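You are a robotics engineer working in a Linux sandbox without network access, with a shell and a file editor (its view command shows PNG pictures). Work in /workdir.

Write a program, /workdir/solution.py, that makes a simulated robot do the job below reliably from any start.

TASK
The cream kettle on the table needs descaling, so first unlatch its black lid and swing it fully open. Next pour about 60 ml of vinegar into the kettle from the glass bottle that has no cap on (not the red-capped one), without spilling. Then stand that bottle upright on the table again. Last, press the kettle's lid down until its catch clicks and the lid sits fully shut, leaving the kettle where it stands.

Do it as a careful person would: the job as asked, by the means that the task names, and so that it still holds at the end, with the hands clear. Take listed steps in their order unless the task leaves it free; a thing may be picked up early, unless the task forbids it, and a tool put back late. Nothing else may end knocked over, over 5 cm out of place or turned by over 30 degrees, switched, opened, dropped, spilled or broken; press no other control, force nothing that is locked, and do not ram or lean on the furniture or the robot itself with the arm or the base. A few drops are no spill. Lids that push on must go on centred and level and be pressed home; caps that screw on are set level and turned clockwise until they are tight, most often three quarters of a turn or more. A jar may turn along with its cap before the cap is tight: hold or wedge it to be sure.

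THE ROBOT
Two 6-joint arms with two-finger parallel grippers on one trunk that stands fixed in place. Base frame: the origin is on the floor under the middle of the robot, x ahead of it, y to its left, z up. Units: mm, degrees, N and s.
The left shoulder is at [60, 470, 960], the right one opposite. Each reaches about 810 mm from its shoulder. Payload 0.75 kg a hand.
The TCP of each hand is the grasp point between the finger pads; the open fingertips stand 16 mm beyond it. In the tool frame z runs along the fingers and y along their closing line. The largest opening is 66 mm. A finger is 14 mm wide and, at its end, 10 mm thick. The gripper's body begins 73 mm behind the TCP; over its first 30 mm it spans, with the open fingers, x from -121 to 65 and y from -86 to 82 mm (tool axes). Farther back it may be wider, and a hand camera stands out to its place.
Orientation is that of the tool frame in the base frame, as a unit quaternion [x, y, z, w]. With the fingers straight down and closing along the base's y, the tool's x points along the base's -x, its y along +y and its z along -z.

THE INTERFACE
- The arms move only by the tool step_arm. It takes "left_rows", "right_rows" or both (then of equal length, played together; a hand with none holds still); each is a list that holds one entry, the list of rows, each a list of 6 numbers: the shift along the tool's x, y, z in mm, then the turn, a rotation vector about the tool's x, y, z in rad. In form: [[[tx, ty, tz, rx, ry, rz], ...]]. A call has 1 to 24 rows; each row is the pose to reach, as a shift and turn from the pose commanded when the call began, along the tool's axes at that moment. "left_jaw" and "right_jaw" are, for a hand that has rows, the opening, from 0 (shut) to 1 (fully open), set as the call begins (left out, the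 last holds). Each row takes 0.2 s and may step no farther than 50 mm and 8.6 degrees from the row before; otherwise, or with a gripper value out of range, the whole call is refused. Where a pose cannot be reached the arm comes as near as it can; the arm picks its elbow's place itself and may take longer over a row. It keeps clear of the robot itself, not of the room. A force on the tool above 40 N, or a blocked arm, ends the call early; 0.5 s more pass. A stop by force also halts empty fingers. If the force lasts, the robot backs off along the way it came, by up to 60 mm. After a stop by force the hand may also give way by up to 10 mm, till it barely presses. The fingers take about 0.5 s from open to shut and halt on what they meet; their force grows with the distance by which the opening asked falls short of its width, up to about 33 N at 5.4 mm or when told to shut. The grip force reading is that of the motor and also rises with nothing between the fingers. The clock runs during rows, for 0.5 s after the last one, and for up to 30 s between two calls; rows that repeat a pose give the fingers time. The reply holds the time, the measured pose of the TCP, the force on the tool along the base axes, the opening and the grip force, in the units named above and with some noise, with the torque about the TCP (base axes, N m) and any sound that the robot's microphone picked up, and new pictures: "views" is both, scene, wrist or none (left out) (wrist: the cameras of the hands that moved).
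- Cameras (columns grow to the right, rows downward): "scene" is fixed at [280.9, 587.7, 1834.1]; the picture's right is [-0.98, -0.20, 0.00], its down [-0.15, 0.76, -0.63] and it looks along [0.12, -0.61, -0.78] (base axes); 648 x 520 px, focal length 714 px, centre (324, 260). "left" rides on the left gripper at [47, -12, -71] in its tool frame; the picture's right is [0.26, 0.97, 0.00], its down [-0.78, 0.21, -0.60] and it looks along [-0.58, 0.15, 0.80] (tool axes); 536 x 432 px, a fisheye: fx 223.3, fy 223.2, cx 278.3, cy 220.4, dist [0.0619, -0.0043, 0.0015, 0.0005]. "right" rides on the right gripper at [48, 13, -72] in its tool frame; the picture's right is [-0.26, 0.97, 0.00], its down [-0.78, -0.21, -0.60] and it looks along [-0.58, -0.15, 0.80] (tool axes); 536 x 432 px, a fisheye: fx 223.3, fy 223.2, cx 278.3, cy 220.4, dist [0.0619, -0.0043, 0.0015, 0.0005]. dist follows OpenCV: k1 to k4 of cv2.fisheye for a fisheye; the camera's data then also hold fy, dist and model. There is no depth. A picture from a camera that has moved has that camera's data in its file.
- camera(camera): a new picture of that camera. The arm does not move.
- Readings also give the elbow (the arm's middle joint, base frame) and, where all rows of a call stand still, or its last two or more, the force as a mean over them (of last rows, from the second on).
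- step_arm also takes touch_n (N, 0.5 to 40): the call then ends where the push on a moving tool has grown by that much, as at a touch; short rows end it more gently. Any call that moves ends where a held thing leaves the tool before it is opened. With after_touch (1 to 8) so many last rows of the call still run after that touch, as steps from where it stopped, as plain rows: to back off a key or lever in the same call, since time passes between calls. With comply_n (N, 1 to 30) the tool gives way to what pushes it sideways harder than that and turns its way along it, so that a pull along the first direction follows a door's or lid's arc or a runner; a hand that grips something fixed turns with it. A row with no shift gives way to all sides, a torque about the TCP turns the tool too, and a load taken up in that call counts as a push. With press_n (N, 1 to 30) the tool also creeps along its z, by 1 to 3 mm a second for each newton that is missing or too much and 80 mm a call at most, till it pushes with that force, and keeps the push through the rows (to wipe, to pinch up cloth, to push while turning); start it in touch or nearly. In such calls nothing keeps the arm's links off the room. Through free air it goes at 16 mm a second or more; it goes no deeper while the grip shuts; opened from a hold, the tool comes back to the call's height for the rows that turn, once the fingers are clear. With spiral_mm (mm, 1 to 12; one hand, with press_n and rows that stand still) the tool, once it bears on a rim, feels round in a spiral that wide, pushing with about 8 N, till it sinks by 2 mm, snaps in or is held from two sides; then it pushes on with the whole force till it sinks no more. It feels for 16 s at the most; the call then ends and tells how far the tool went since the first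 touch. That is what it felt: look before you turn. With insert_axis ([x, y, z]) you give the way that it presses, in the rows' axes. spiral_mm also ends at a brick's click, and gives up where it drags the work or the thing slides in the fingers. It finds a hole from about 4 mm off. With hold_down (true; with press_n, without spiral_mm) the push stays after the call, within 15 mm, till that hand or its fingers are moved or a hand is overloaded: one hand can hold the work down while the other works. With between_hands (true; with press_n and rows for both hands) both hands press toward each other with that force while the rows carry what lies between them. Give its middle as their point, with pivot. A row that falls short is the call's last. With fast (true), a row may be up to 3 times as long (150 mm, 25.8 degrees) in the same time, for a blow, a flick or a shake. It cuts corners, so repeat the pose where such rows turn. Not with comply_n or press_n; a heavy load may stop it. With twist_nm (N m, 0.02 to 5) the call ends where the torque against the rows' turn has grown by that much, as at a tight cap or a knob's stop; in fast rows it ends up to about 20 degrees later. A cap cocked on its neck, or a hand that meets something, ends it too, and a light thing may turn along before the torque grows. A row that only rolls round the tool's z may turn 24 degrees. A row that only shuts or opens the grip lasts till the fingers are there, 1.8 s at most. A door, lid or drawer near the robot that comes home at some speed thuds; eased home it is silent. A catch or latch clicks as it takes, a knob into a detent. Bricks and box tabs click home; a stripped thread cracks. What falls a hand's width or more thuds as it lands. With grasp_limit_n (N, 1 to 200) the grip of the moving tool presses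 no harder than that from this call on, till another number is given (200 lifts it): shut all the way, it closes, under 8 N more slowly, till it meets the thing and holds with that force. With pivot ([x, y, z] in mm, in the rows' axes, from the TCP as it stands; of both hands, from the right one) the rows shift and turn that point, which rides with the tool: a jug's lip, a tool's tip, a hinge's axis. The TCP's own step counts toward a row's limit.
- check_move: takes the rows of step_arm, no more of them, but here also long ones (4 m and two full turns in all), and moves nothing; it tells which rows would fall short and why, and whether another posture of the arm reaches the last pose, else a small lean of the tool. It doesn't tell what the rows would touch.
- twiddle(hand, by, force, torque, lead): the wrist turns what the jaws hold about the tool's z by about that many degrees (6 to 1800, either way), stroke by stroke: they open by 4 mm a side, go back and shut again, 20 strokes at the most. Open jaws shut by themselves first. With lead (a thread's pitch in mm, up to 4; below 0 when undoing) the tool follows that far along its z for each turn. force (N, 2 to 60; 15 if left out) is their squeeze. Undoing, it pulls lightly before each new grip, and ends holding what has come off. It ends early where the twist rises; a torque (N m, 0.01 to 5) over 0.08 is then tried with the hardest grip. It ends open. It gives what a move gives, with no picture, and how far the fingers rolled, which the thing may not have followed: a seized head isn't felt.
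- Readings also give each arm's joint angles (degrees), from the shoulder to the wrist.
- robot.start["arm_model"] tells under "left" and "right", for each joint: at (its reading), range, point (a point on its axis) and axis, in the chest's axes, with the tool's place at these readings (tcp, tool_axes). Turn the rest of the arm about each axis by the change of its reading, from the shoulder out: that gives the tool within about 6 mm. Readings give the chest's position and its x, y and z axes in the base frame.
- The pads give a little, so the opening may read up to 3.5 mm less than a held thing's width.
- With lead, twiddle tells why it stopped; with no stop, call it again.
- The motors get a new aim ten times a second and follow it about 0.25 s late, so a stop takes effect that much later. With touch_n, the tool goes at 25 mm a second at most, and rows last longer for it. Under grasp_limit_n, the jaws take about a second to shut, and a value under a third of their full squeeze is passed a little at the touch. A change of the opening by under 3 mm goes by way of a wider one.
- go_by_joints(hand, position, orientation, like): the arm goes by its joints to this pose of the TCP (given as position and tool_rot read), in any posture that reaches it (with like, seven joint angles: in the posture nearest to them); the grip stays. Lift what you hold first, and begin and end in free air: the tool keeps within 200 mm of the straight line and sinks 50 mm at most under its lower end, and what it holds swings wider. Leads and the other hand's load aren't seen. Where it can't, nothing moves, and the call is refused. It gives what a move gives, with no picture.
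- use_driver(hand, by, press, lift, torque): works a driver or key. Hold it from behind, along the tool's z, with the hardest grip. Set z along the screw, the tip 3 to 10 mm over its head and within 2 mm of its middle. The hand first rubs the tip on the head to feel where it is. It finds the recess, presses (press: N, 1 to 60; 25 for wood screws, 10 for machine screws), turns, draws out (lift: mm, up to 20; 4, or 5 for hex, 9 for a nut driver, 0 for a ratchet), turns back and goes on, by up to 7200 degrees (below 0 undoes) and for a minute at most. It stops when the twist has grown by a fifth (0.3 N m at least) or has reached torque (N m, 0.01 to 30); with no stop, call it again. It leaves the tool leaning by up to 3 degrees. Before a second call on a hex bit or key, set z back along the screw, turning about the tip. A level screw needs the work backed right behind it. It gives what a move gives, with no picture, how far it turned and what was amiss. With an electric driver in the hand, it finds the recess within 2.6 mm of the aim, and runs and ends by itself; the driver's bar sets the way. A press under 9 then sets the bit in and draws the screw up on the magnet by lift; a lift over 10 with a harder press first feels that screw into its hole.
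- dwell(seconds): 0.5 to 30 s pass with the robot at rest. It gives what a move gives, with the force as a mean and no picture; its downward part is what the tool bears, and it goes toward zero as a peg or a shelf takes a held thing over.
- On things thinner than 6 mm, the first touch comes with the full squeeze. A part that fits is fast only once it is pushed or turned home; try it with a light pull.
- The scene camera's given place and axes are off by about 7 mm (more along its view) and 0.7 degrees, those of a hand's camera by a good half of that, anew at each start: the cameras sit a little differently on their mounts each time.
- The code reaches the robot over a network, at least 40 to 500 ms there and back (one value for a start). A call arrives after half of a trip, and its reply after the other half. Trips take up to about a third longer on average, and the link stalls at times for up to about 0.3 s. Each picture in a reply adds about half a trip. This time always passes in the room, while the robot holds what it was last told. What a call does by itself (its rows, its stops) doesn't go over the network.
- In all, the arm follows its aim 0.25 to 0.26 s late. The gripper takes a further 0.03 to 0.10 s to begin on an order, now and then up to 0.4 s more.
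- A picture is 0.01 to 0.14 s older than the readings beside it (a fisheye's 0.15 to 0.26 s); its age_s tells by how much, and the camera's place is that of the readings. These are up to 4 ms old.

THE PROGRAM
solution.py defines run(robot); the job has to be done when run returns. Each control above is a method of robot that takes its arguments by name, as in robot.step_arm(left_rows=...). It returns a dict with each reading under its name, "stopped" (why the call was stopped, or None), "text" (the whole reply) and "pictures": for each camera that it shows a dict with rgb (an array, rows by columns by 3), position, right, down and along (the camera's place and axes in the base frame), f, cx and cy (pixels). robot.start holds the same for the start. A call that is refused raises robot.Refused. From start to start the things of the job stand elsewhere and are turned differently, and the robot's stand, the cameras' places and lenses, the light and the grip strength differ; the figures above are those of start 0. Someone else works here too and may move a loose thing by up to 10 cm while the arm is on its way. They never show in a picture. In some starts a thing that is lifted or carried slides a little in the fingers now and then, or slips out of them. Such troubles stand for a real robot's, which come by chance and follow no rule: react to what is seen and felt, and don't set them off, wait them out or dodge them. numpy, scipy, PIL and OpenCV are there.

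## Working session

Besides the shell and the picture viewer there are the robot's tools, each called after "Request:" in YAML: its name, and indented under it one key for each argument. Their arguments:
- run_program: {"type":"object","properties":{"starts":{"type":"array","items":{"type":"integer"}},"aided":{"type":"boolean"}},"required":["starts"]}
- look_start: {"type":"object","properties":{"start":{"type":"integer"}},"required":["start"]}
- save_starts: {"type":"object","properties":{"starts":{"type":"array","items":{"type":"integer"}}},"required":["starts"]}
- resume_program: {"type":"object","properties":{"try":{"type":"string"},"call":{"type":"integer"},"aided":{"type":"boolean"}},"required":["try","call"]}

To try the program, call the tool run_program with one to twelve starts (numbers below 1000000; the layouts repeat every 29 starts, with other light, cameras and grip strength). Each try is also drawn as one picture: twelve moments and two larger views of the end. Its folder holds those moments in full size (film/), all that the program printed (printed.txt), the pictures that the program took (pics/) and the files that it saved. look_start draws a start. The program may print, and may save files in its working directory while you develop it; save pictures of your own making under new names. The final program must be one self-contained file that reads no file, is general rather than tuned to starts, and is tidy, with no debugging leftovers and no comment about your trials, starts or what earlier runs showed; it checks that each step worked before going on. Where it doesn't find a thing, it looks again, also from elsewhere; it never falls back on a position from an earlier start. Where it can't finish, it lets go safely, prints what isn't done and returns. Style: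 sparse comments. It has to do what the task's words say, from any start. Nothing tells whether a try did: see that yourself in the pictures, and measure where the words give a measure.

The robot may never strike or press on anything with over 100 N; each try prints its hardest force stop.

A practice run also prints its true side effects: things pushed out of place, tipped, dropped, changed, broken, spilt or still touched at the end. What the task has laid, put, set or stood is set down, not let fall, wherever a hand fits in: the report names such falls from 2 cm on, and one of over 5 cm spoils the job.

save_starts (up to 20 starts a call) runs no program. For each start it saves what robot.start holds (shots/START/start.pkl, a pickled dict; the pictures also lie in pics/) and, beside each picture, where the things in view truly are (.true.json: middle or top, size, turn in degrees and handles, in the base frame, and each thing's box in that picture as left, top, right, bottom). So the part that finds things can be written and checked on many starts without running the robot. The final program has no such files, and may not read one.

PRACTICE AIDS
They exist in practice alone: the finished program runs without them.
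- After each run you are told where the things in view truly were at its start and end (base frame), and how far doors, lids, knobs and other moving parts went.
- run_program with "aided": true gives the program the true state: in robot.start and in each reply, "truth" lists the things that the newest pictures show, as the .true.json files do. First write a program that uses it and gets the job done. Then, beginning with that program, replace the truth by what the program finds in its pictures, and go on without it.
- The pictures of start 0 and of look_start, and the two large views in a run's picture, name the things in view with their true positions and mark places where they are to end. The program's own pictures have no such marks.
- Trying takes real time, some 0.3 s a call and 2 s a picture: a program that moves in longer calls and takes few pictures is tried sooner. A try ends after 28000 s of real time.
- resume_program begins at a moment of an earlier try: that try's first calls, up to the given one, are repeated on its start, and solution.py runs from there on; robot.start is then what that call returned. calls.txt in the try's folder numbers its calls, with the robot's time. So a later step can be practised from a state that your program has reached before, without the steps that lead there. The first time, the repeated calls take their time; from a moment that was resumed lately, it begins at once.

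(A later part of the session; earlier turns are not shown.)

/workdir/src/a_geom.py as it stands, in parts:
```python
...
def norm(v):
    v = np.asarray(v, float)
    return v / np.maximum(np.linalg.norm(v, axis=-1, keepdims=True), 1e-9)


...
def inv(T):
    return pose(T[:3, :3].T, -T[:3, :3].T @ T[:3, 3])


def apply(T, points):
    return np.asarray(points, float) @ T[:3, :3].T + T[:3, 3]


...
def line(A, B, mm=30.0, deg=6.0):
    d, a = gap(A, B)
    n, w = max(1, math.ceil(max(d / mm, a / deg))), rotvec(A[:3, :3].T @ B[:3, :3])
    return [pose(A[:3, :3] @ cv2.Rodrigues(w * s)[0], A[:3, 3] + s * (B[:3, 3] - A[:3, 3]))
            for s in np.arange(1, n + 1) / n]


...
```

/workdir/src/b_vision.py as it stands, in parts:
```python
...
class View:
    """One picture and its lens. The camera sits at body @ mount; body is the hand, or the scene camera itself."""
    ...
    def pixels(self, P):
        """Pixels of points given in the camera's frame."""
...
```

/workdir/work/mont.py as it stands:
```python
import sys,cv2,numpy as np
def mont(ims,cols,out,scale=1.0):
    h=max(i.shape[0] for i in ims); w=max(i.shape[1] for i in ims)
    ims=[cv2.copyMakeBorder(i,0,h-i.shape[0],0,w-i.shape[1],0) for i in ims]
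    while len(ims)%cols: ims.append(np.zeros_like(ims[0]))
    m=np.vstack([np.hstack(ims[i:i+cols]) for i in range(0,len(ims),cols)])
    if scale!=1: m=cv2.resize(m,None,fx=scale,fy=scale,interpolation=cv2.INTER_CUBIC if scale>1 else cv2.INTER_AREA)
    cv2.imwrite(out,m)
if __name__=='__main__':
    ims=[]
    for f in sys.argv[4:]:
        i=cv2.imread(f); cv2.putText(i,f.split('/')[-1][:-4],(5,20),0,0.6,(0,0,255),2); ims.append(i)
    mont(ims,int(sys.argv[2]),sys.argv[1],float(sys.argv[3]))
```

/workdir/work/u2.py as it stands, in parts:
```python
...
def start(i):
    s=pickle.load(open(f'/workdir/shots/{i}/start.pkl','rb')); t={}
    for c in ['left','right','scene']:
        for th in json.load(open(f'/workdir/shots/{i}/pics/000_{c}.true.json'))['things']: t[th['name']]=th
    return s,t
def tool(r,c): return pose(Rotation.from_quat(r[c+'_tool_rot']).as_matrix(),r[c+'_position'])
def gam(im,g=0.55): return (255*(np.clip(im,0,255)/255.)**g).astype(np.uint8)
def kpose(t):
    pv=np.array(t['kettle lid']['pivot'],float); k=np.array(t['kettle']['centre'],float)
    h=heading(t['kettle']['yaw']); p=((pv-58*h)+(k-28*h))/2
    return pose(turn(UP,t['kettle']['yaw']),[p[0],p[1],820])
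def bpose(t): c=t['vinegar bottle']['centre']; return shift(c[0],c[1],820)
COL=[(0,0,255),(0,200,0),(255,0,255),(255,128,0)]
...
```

View /workdir/work/m0.png

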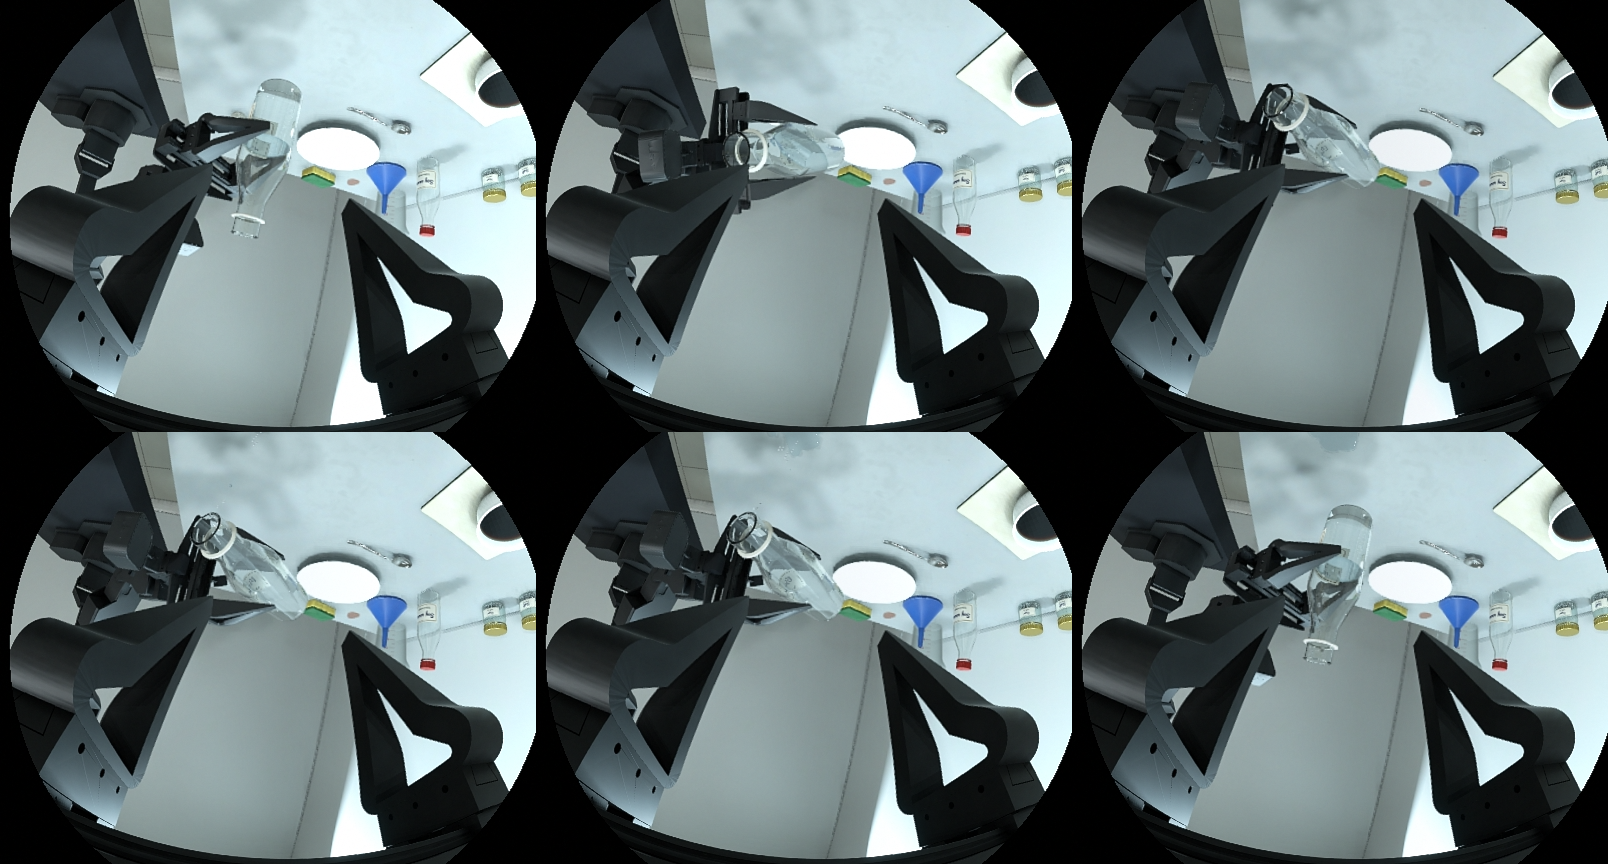

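View /workdir/work/m1.png

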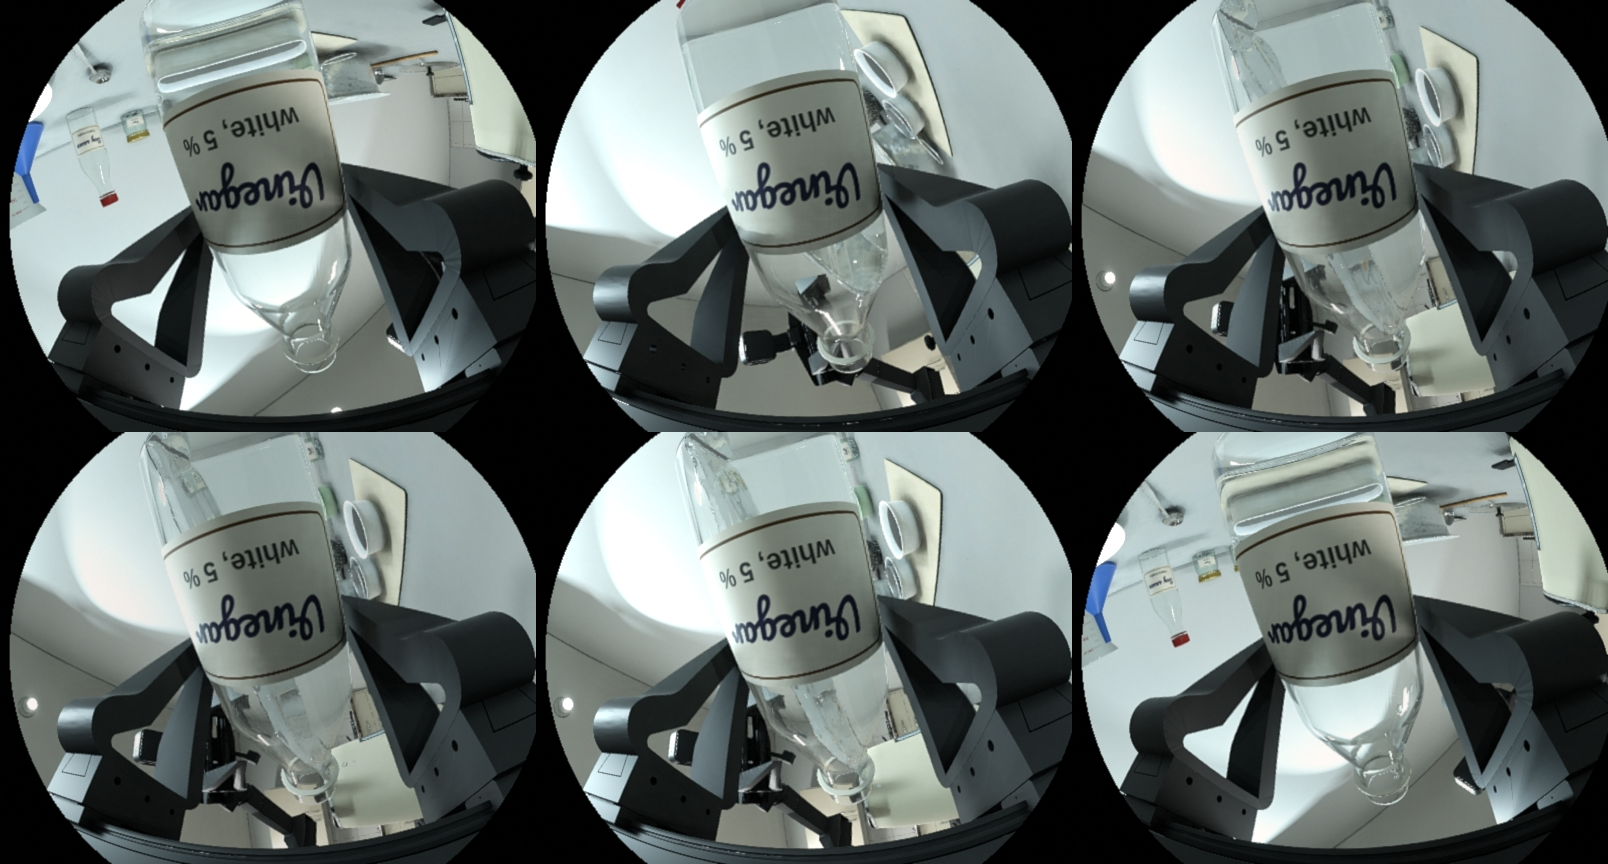

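View /workdir/work/m2.png

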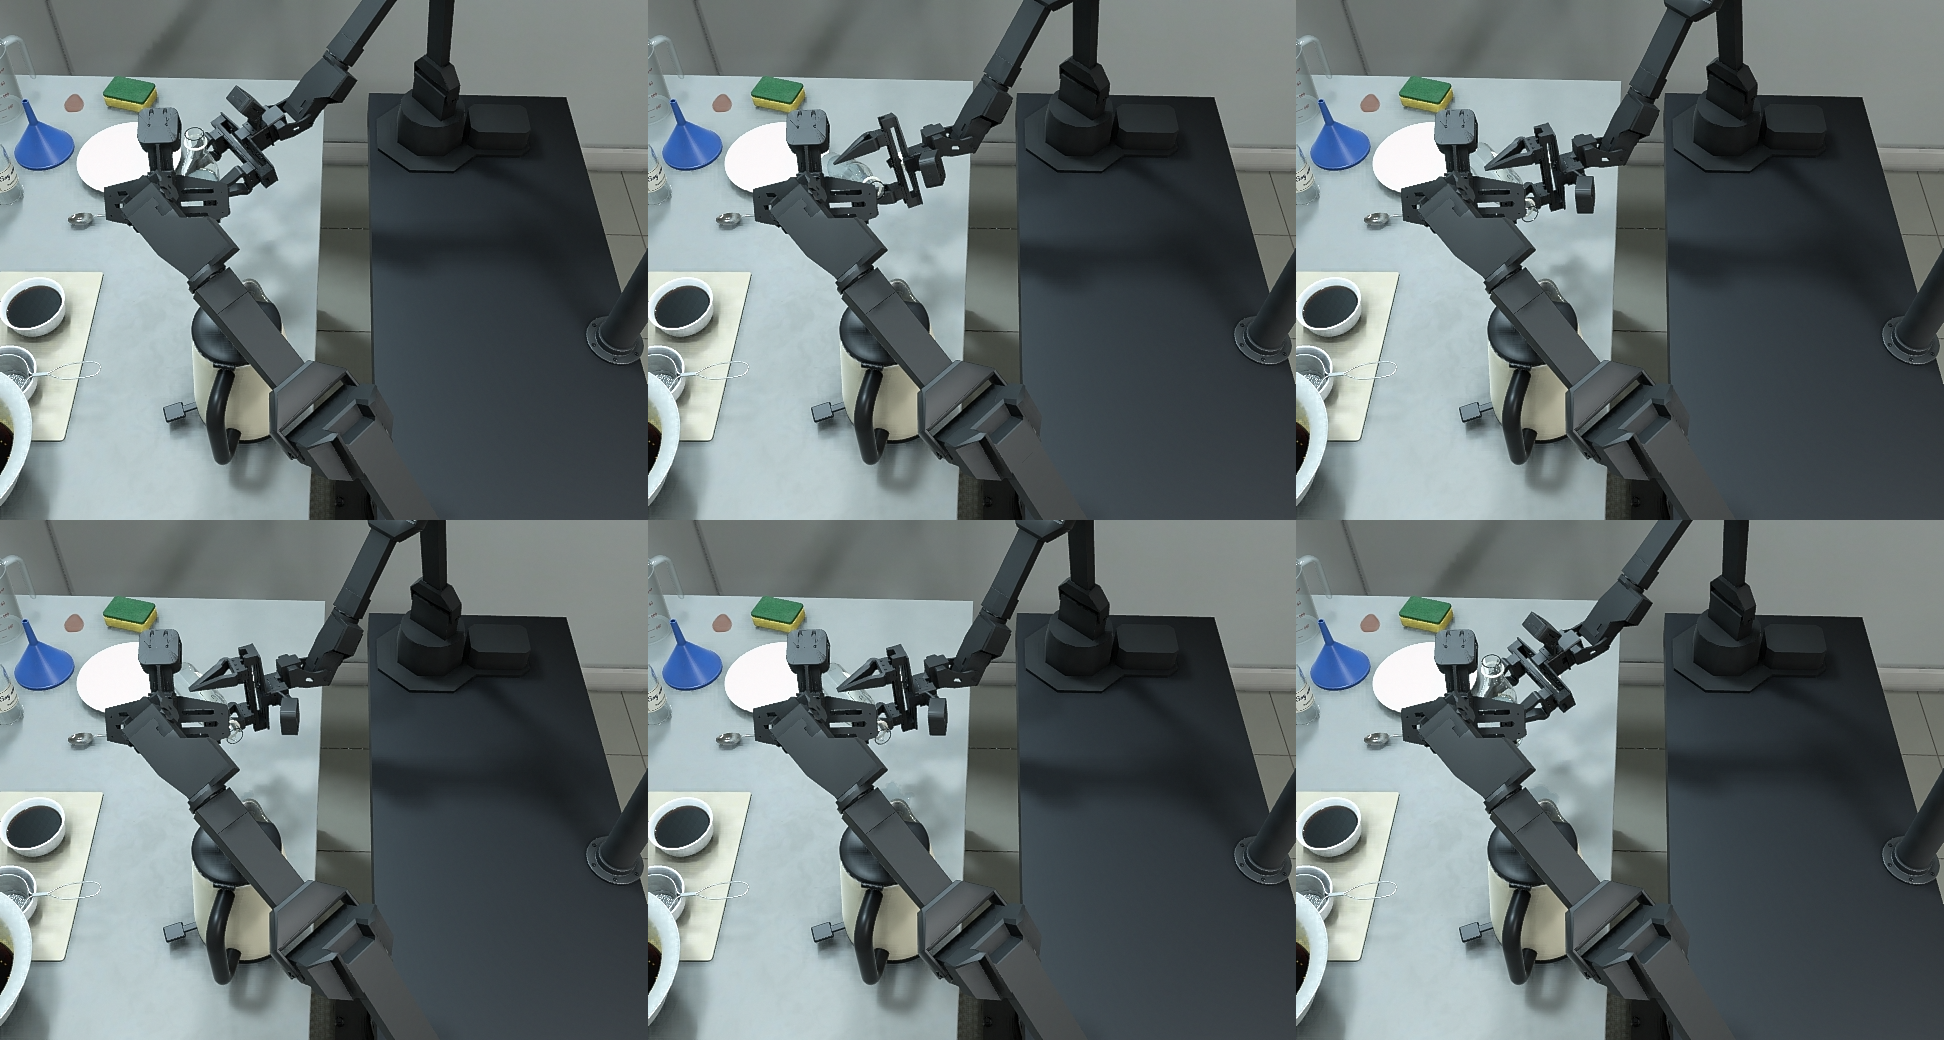

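```bash
cd /workdir && python3 -c "
import cv2, numpy as np
d='runs/009_start9/pics/'
def c(i,b): 
    im=cv2.imread(d+'%03d_left.png'%i)[b[1]:b[3],b[0]:b[2]][::-1,::-1]
    return cv2.resize(im,None,fx=4,fy=4,interpolation=cv2.INTER_CUBIC)
cv2.imwrite('work/m0.png',np.hstack([c(26,(215,60,325,250)),c(68,(215,60,325,250)),c(63,(170,0,320,190))]))
"
```

```text
(no output)
```

View /workdir/work/m0.png

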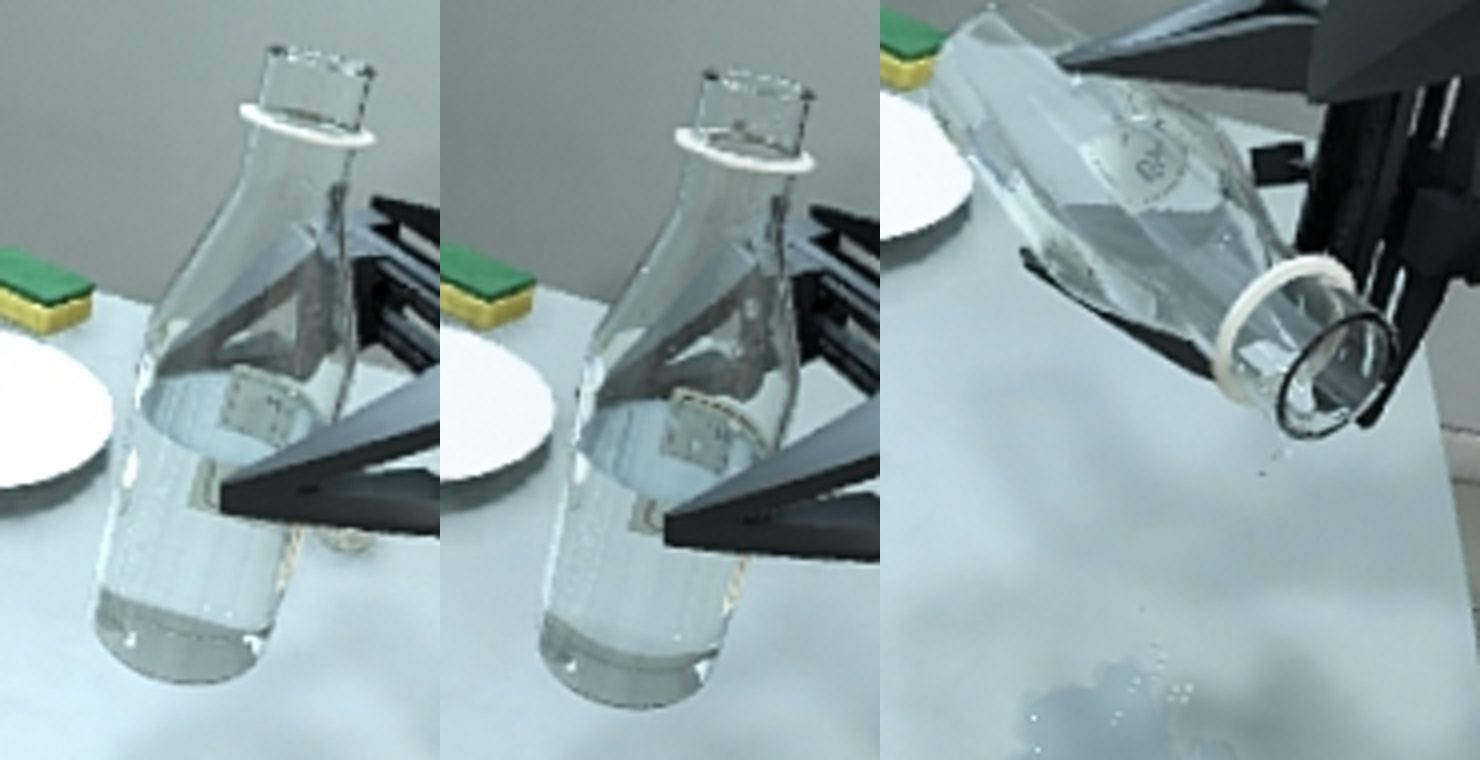

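```bash
cd /workdir && cat work/solid.py work/t_lid.py work/e5.py; cat runs/009_start9/calls.txt | head -20
```

```text
TABLE = 820.0
HINGE, KNOB, OPEN = np.array([58.0, 0, 199.0]), np.array([-16.0, 0, 223.0]), 82.0
BODY = np.array([[0, 76], [12, 76], [14, 78], [30, 78], [185, 58], [196, 58.0]])
HANDLE = np.array([[55, 180], [100, 180], [113, 175], [121, 163], [126, 75], [121, 58], [108, 50], [72, 45.0]])
BOTTLE = np.array([[0, 29], [105, 29], [120, 26], [150, 14], [160, 13], [183, 14.0]])


def lid_frame(deg):
    return pose(p=HINGE) @ pose(turn(Y, deg)) @ pose(p=-HINGE)


def to_revolved(P, profile):
    r, z = np.hypot(P[..., 0], P[..., 1]), P[..., 2]
    side = r - np.interp(z, profile[:, 0], profile[:, 1])
    ends = np.maximum(profile[0, 0] - z, z - profile[-1, 0])
    return np.hypot(np.maximum(side, 0), np.maximum(ends, 0)) + np.minimum(np.maximum(side, ends), 0)


def to_segment(P, a, b):
    a, b = np.asarray(a, float), np.asarray(b, float)
    s = np.clip((P - a) @ (b - a) / ((b - a) @ (b - a)), 0, 1)
    return np.linalg.norm(P - a - s[..., None] * (b - a), axis=-1)


def to_pot(P):
    """Distance to the kettle without its lid, for points in the kettle's frame."""
    d = to_revolved(P, BODY)
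    bar = np.insert(HANDLE[[0, 1, 3, 4, 6, 7]], 1, 0, axis=1)
    for a, b in zip(bar, bar[1:]):
        d = np.minimum(d, to_segment(P, a, b) - 12)
    for y in (-22, 22):
        d = np.minimum(d, to_segment(P, [-45, y, 185], [-74, 0, 190]) - 9)
    return np.minimum(d, to_segment(P, [35, -66, 22], [56, -106, 22]) - 16)


def to_lid(P, deg, knob=True):
    P = apply(inv(lid_frame(deg)), P)
    d = np.maximum(to_revolved(P, np.array([[196, 57], [203, 57], [207, 42], [211, 10.0]])), -38 - P[..., 0])
    if knob:
        d = np.minimum(d, np.linalg.norm(P - KNOB, axis=-1) - 11)
    return d


def block(lo, hi, step=16):
    axes = [np.linspace(a, b, max(2, math.ceil((b - a) / step) + 1)) for a, b in zip(lo, hi)]
    P = np.stack(np.meshgrid(*axes, indexing='ij'), -1).reshape(-1, 3)
    return P[((P == lo) | (P == hi)).any(1)]


def finger_points(opening):
    rows = []
    for z in np.linspace(17, -73, 9):
        half, thick = np.interp(-z, [-17, 45, 73], [6, 25, 25]), np.interp(-z, [-17, 45, 73], [8, 26, 34])
        rows += [[x, s * (opening / 2 + y), z] for x in (-half, half) for y in (0, thick) for s in (-1, 1)]
    return np.array(rows)


PALM = np.vstack([block((-35, -86, -103), (35, 86, -73)), block((-121, -26, -140), (-35, 26, -88)),
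                  block((35, -30, -100), (65, 30, -64)), block((-32, -28, -235), (32, 28, -103), 30)])
import sys; sys.path.insert(0,'/workdir/work')
from util import *
exec(open('/workdir/work/kin.py').read()); exec(open('/workdir/work/solid.py').read())
def kpose(t):
    lid=t['kettle lid']; c,pv=np.array(lid['centre']),np.array(lid['pivot'])
    return pose(turn(UP,t['kettle']['yaw']),[c[0],c[1],820])
angs=np.linspace(0,84,8)
cands=[]
for az in range(0,360,10):
  for dip in range(15,91,5):
    for roll in (0,180):
      G=pose(tool_axes(az,dip,roll),KNOB)@pose(p=[0,0,-8])
      P=apply(G,PALM); F=apply(G,np.vstack([finger_points(44),finger_points(22)]))
      cl=min(min(to_pot(apply(lid_frame(a),P)).min() for a in angs),to_lid(P,0).min())
      cf=min(min(to_pot(apply(lid_frame(a),F)).min() for a in angs),to_lid(F,0,False).min())
      if cl>8 and cf>1: cands.append((az,dip,roll,G,cl,cf))
print(len(cands))
def best(K):
    out={}
    for side in ('left','right'):
      res=[]
      for az,dip,roll,G,cl,cf in cands:
        path=[K@lid_frame(a)@G for a in angs]
        path=[path[0]@pose(p=[0,0,-50])]+path+[path[-1]@pose(p=[0,0,-40])]
        reach=606-max(np.linalg.norm(T[:3,3]-200*T[:3,2]-SHOULDER[side]) for T in path)
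        if reach<3: continue
        for q0 in postures(side,path[0]):
            qs=follow(side,path,q0)
            if qs is None: continue
            jump=np.abs(np.diff(qs,axis=0)).max()
            if jump>45: continue
            jm=min((qs-LOW).min(),(HIGH-qs).min())
            res.append((min(reach,30,jm*4,cl*1.5),az,dip,roll,round(reach),round(jm),round(cl),round(cf),round(jump)))
      res.sort(key=lambda r:(-r[0],-r[7])); out[side]=(len(res),res[0][1:] if res else None)
    return out
for i in range(29):
    s,t=start(i); K=kpose(t); print(i,K[:2,3],t['kettle']['yaw'],best(K))

def joint_line(a, b, deg=4.0):
    n = max(1, math.ceil(np.abs(b - a).max() / deg))
    return [a + (b - a) * s for s in np.arange(1, n + 1) / n]

def run(robot):
    k = find_kettle(View(robot.start['pictures']['scene'])); show(k)
    A = Arm(robot, 'left')
    S = dict(K=k.place, lid=0.0)
    def look(spread, tag=''):
        v = A.look()
        f = Fit(v, Kettle, S['K'], S['lid'], spread).search(); show(f, tag)
        S.update(K=v.body @ f.held, lid=f.setting)
        trace('knob in tool', apply(f.held @ lid_frame(f.setting), KNOB).round(1))
        return f
    NEAR = [4, 4, 4, 1.5, 1.5, 1.5, 0, 0, 0, 0]
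    G = pose(tool_axes(180, 75), KNOB) @ shift(-3, 0, -9)
    q = postures('left', S['K'] @ G @ shift(0, 0, -80))[0]
    A.run(joint_line(A.q, q))
    look(HAND_ERROR + [12, 12, 2, 0])
    for end in (68, 75, 82):
        S['lid'] = 0.0
        A.move(S['K'] @ G @ shift(0, 0, -35), within=2, opening=50); look(NEAR)
        A.move(S['K'] @ G @ shift(0, 0, -22), within=1.5); look(NEAR)
        A.move(S['K'] @ G, mm=8, within=1.5); look(NEAR)
        A.move(S['K'] @ G, within=1.5)
        A.grip(0); f = look(NEAR, 'shut')
        now = 0
        for i, a in enumerate(np.linspace(0, end, round(end / 6) + 1)[1:]):
            A.glide([S['K'] @ lid_frame(b) @ G for b in np.linspace(now, a, 4)[1:]])
            S['lid'] += a - now; now = a
            if i % 3 == 2 or a == end:
                look(NEAR[:9] + [3], 'arc%d' % a)
        A.grip(50, 10)
        A.move(A.at @ shift(0, 0, -35), mm=8)
        robot.dwell(seconds=3)
        robot.camera(camera='scene')
        trace('lid now', truth('kettle lid'))
        if truth('kettle lid')['now'] > 20:
            look(NEAR[:9] + [8], 'open')
            robot.dwell(seconds=20); robot.camera(camera='scene'); trace('lid later', truth('kettle lid'))
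            break
        A.glide([S['K'] @ lid_frame(b) @ G @ shift(0, 0, -40) for b in np.linspace(end, 0, 20)])
        S['lid'] = 0.0
        look(HAND_ERROR + [0, 0, 0, 0])
1 9.5 s step_arm
2 12.9 s step_arm
3 13.2 s camera
4 16.0 s step_arm
5 16.3 s camera
6 19.0 s step_arm
7 19.3 s camera
8 22.1 s step_arm
9 23.3 s step_arm
10 23.6 s camera
11 26.1 s step_arm
12 26.4 s camera
13 29.6 s step_arm
14 29.9 s camera
15 32.8 s step_arm
16 34.4 s step_arm
17 35.6 s step_arm
18 36.8 s step_arm
19 41.1 s step_arm
20 41.4 s camera
```

```bash
cd /workdir && cat > work/t_lay.py <<'E'
from u2 import *
for i in range(29):
    s,t=start(i); K=kpose(t); B=bpose(t)
    cam=s['pictures']['scene']['position']
    others=[(n,th['centre'],th['size']) for n,th in t.items() if 'centre' in th and n not in('kettle','vinegar bottle','kettle lid') and th['size'][2]>35 and th['centre'][2]>800 and th['centre'][0]<900]
    def d(o,P): return np.hypot(o[1][0]-P[0],o[1][1]-P[1])-max(o[2][:2])/2
    ok=min(others,key=lambda o:d(o,K[:3,3])); ob=min(others,key=lambda o:d(o,B[:3,3]))
    print(i,'K',K[:2,3].round(),int(t['kettle']['yaw']),'B',B[:2,3].round(),int(t['vinegar bottle']['yaw']),'cam',np.round(cam),'|',ok[0],int(d(ok,K[:3,3])),ok[1][:2],ok[2][2],'|',ob[0],int(d(ob,B[:3,3])),ob[1][:2],ob[2][2])
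s,t=start(9)
for n,th in t.items(): print(n,th)
E
cd work && python3 t_lay.py
```

```text
Traceback (most recent call last):
  File "/workdir/work/t_lay.py", line 7, in <module>
    ok=min(others,key=lambda o:d(o,K[:3,3])); ob=min(others,key=lambda o:d(o,B[:3,3]))
ValueError: min() iterable argument is empty
```

```bash
cd /workdir/work && cat > t_lay.py <<'E'
from u2 import *
for i in range(29):
    s,t=start(i); K=kpose(t); B=bpose(t)
    cam=s['pictures']['scene']['position']
    print(i,'K',K[:2,3].round(),int(t['kettle']['yaw']),'B',B[:2,3].round(),int(t['vinegar bottle']['yaw']),'d',int(np.linalg.norm((K-B)[:2,3])),'cam',np.round(cam))
s,t=start(9)
for n,th in t.items(): print(n,th)
ims=[]
for i in (0,2,8,11,15,18,22,26,27):
    im=cv2.imread(f'/workdir/shots/{i}/pics/000_scene.png'); cv2.putText(im,str(i),(5,30),0,1,(0,0,255),2); ims.append(im)
mont(ims,3,'m0.png')
E
python3 t_lay.py
```

```text
0 K [501.  96.] -82 B [ 555. -186.] -105 d 286 cam [ 281.  588. 1834.]
1 K [380. 167.] -103 B [ 422. -151.] 135 d 321 cam [-286.  299. 1556.]
2 K [357. 127.] 55 B [271. -98.] 152 d 240 cam [ 269. -128. 2035.]
3 K [403. 156.] 120 B [ 476. -323.] -149 d 484 cam [-280.  503. 1595.]
4 K [395.  22.] 72 B [ 366. -197.] 70 d 221 cam [ 788.  296. 1855.]
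5 K [382. 124.] -123 B [ 352. -111.] -8 d 236 cam [-262.  314. 1538.]
6 K [397. 114.] -102 B [ 276. -105.] 81 d 249 cam [ 641. -683. 1556.]
7 K [451.  47.] -119 B [ 487. -250.] 54 d 298 cam [ 469.  550. 1856.]
8 K [425.  63.] -82 B [ 469. -165.] 117 d 231 cam [ -42.  572. 1732.]
9 K [370. 110.] 81 B [ 455. -178.] -55 d 299 cam [ 255.  616. 1802.]
10 K [358.  25.] -58 B [ 434. -323.] -67 d 356 cam [ 885.  866. 1839.]
11 K [542.  34.] 137 B [ 579. -188.] -5 d 225 cam [ 562.  709. 1732.]
12 K [412. 117.] -96 B [ 443. -183.] 35 d 301 cam [ 622.  691. 2143.]
13 K [415. 104.] -94 B [ 441. -220.] 166 d 324 cam [ 495.  595. 1802.]
14 K [428. 118.] 84 B [ 387. -215.] 174 d 335 cam [-213.  534. 1634.]
15 K [475. 104.] -71 B [ 558. -151.] 161 d 267 cam [-289.  738. 1896.]
16 K [318. 120.] -87 B [ 419. -239.] 60 d 372 cam [-217.  637. 1579.]
17 K [476. 114.] 58 B [ 517. -204.] -75 d 320 cam [ 948.  512. 1694.]
18 K [412. -21.] -13 B [ 303. -283.] -4 d 283 cam [ 780.  429. 1789.]
19 K [475.  78.] 77 B [ 464. -225.] 112 d 302 cam [ 914.  571. 1640.]
20 K [403. 122.] 139 B [ 441. -222.] -52 d 345 cam [-158.  615. 1614.]
21 K [293.  64.] 77 B [ 393. -166.] -24 d 250 cam [ 197.  650. 1774.]
22 K [434.  35.] -79 B [ 374. -411.] -164 d 449 cam [ 683.  707. 1589.]
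23 K [438. 122.] -132 B [ 366. -150.] -83 d 281 cam [-362.  836. 1766.]
24 K [382. 170.] -23 B [ 416. -185.] 102 d 356 cam [ 876.  556. 1608.]
25 K [370.  63.] 15 B [447. -85.] -35 d 166 cam [ 792.  647. 1560.]
26 K [478.  91.] -39 B [ 465. -222.] 77 d 313 cam [ 969.  274. 1829.]
27 K [466.  96.] -13 B [ 495. -214.] -97 d 311 cam [  53.  645. 1690.]
28 K [391.  49.] 79 B [545.   8.] -99 d 159 cam [-298.  637. 2007.]
kettle lid {'name': 'kettle lid', 'centre': [370.0, 109.0, 1019.0], 'handles': [[368.0, 93.0, 1042.0]], 'moves': 'turns', 'axis': [-0.99, 0.15, 0.0], 'pivot': [379.0, 167.0, 1019.0], 'now': -0.0, 'shut_open': [0.0, 82.0], 'box': [191, 294, 282, 371]}
vinegar bottle {'name': 'vinegar bottle', 'centre': [455.0, -178.0, 911.0], 'size': [58.0, 58.0, 183.0], 'yaw': -55.0, 'tilt': 0, 'foot_top_z': [820.0, 1003.0], 'box': [190, 171, 231, 262]}
kettle {'name': 'kettle', 'centre': [375.0, 137.0, 918.0], 'size': [219.0, 156.0, 196.0], 'yaw': 81.0, 'tilt': 0, 'foot_top_z': [820.0, 1016.0], 'handles': [[389.0, 230.0, 933.0]], 'box': [191, 279, 300, 465]}
work table {'name': 'work table', 'top': [680.0, 100.0, 820.0], 'size': [1480.0, 780.0], 'yaw': -90.0}
lid {'name': 'lid', 'centre': [400.0, -400.0, 828.0], 'size': [35.0, 35.0, 16.0], 'yaw': -90.0, 'tilt': 0, 'foot_top_z': [820.0, 836.0], 'box': [247, 151, 265, 169]}
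```

View /workdir/work/m0.png

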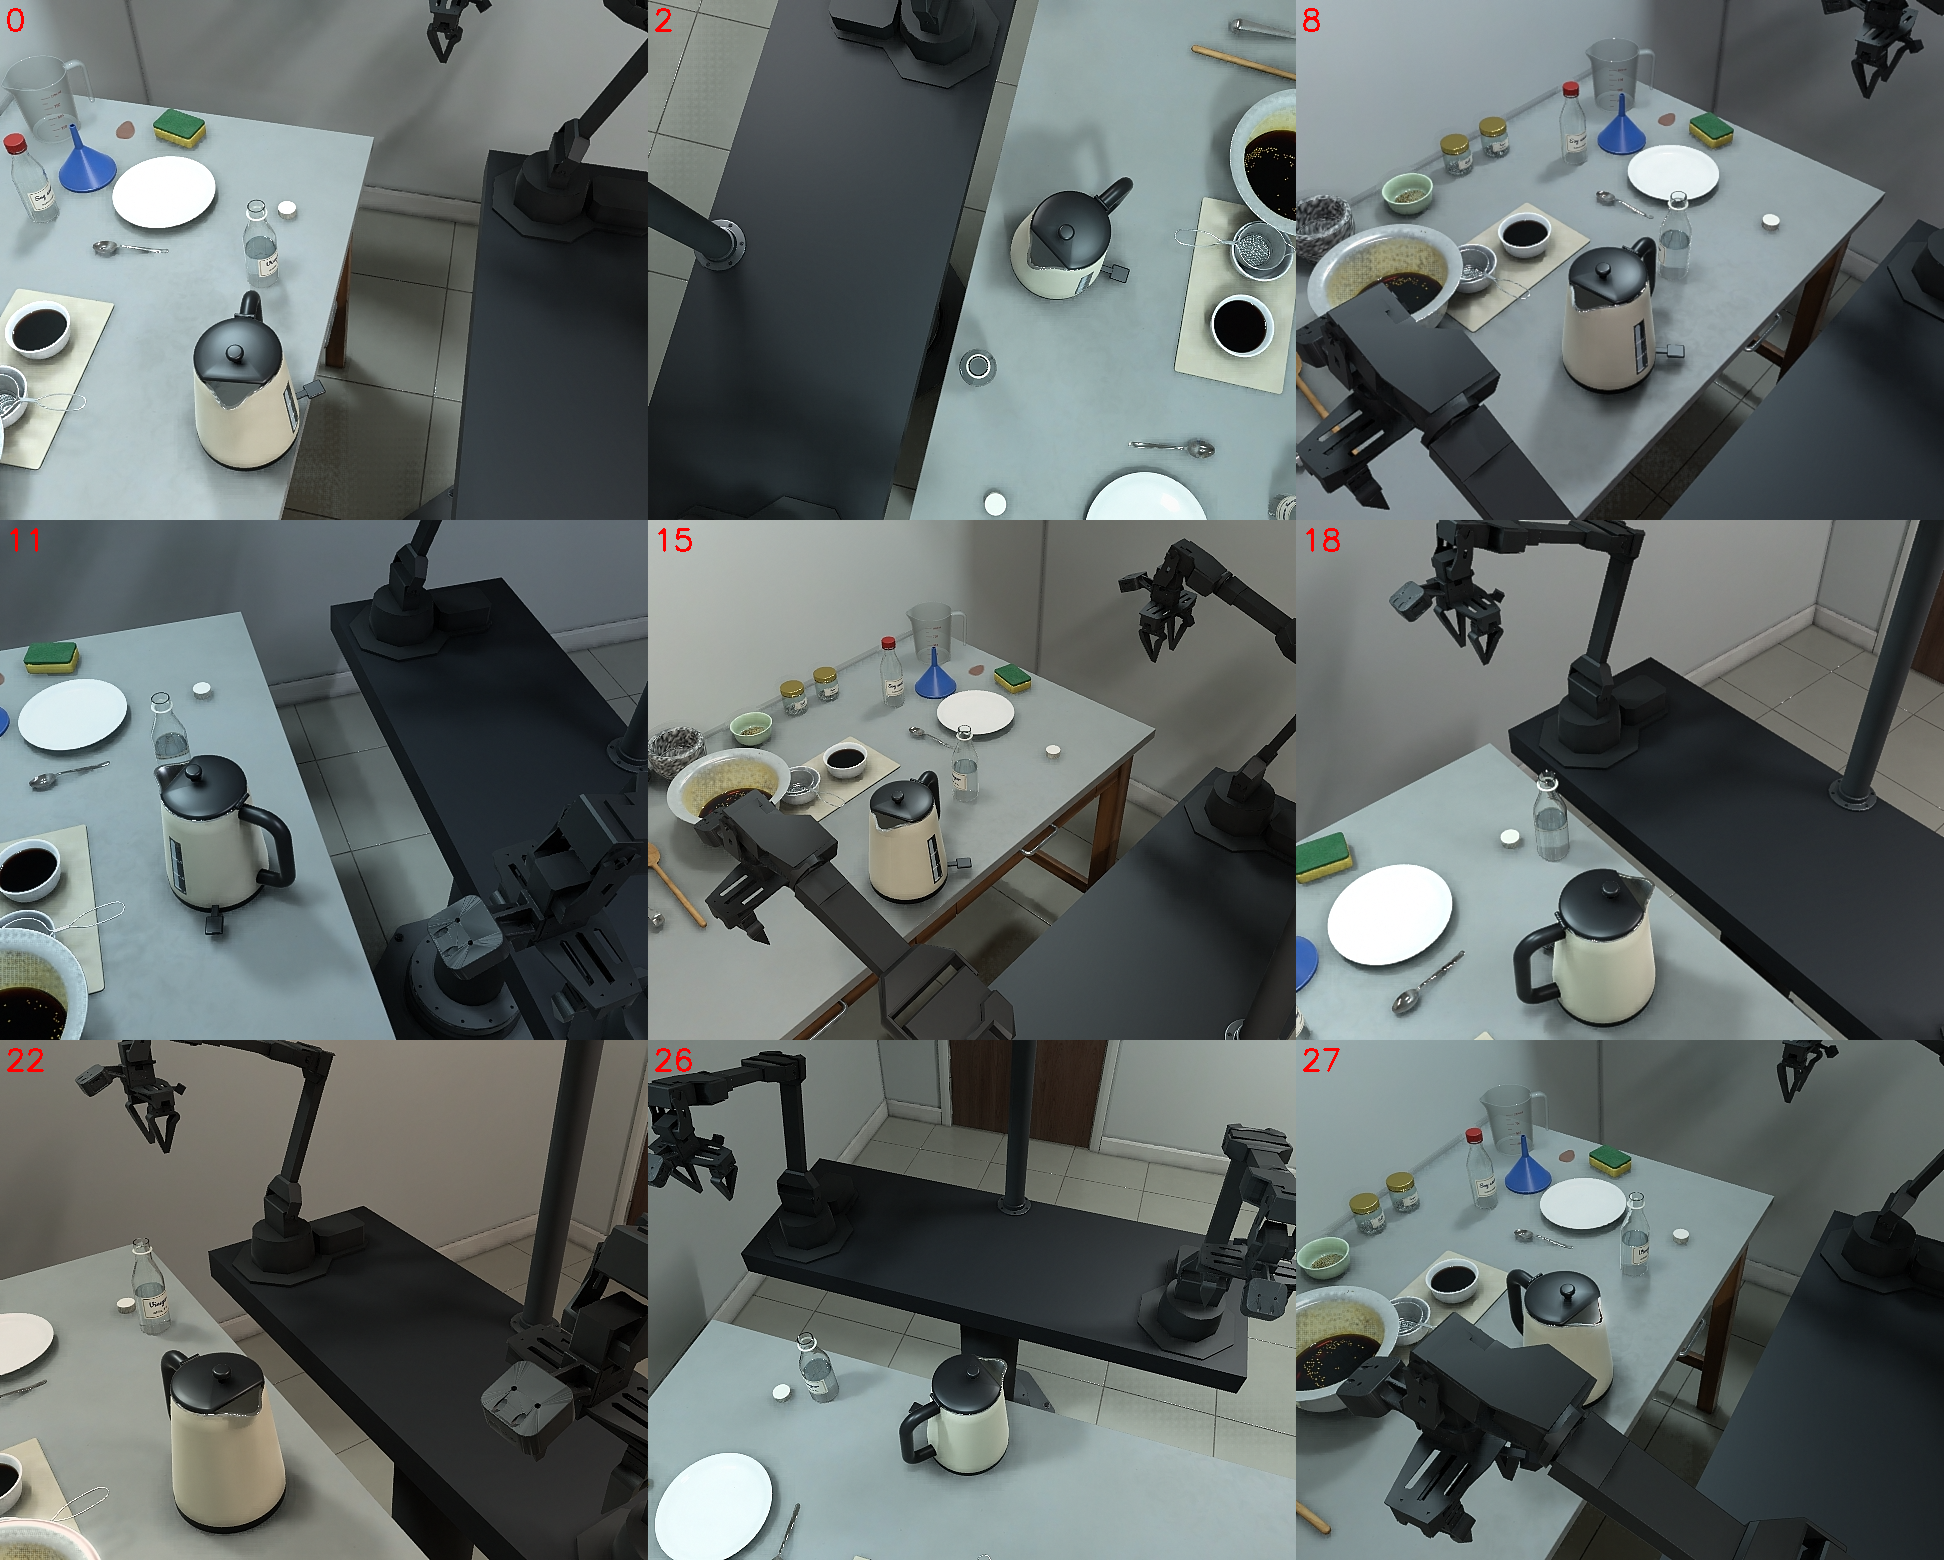

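```bash
cd /workdir/work && cat > t_hand.py <<'E'
from u2 import *
import itertools
BOXES=[((-35,-86,-103),(35,86,-73)),((-121,-26,-140),(-35,26,-88)),((35,-30,-100),(65,30,-64)),((-32,-28,-235),(32,28,-103))]
def draw(pic,T,boxes,sc=3,half=95):
    v=View(pic); C=inv(v.body)@T; c=v.pixels(apply(C,[-20,0,-90])).astype(int)
    if not (20<c[0]<630 and 20<c[1]<500): return None
    im=cv2.copyMakeBorder(gam(v.rgb[:,:,::-1]),half,half,half,half,0)[c[1]:c[1]+2*half,c[0]:c[0]+2*half]
    im=cv2.resize(im,None,fx=sc,fy=sc,interpolation=cv2.INTER_CUBIC)
    for (lo,hi),col in zip(boxes,COL*3):
        P=np.array(list(itertools.product(*zip(lo,hi))),float); uv=(v.pixels(apply(C,P))-c+half+.5)*sc
        for i in range(8):
            for b in (1,2,4):
                if not i&b: cv2.line(im,tuple(uv[i].astype(int)),tuple(uv[i|b].astype(int)),col,1,cv2.LINE_AA)
    return im
if __name__=='__main__':
    ims=[]
    for i,side in ((18,'right'),(22,'right'),(15,'right'),(26,'right'),(22,'left'),(11,'left')):
        s,t=start(i); im=draw(s['pictures']['scene'],tool(s,side),BOXES)
        if im is not None: ims.append(im)
    LOG=pickle.load(open('/workdir/runs/009_start9/log.pkl','rb')); last=None; n=0
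    for m,kw,r in LOG:
        if 'right_position' in r: last=r
        if m=='camera' and kw['camera']=='scene':
            n+=1
            if n in (1,2,9): ims.append(draw(r['pictures']['scene'],tool(last,'right'),BOXES))
    mont(ims,3,'m0.png')
E
python3 t_hand.py
```

```text
(no output)
```

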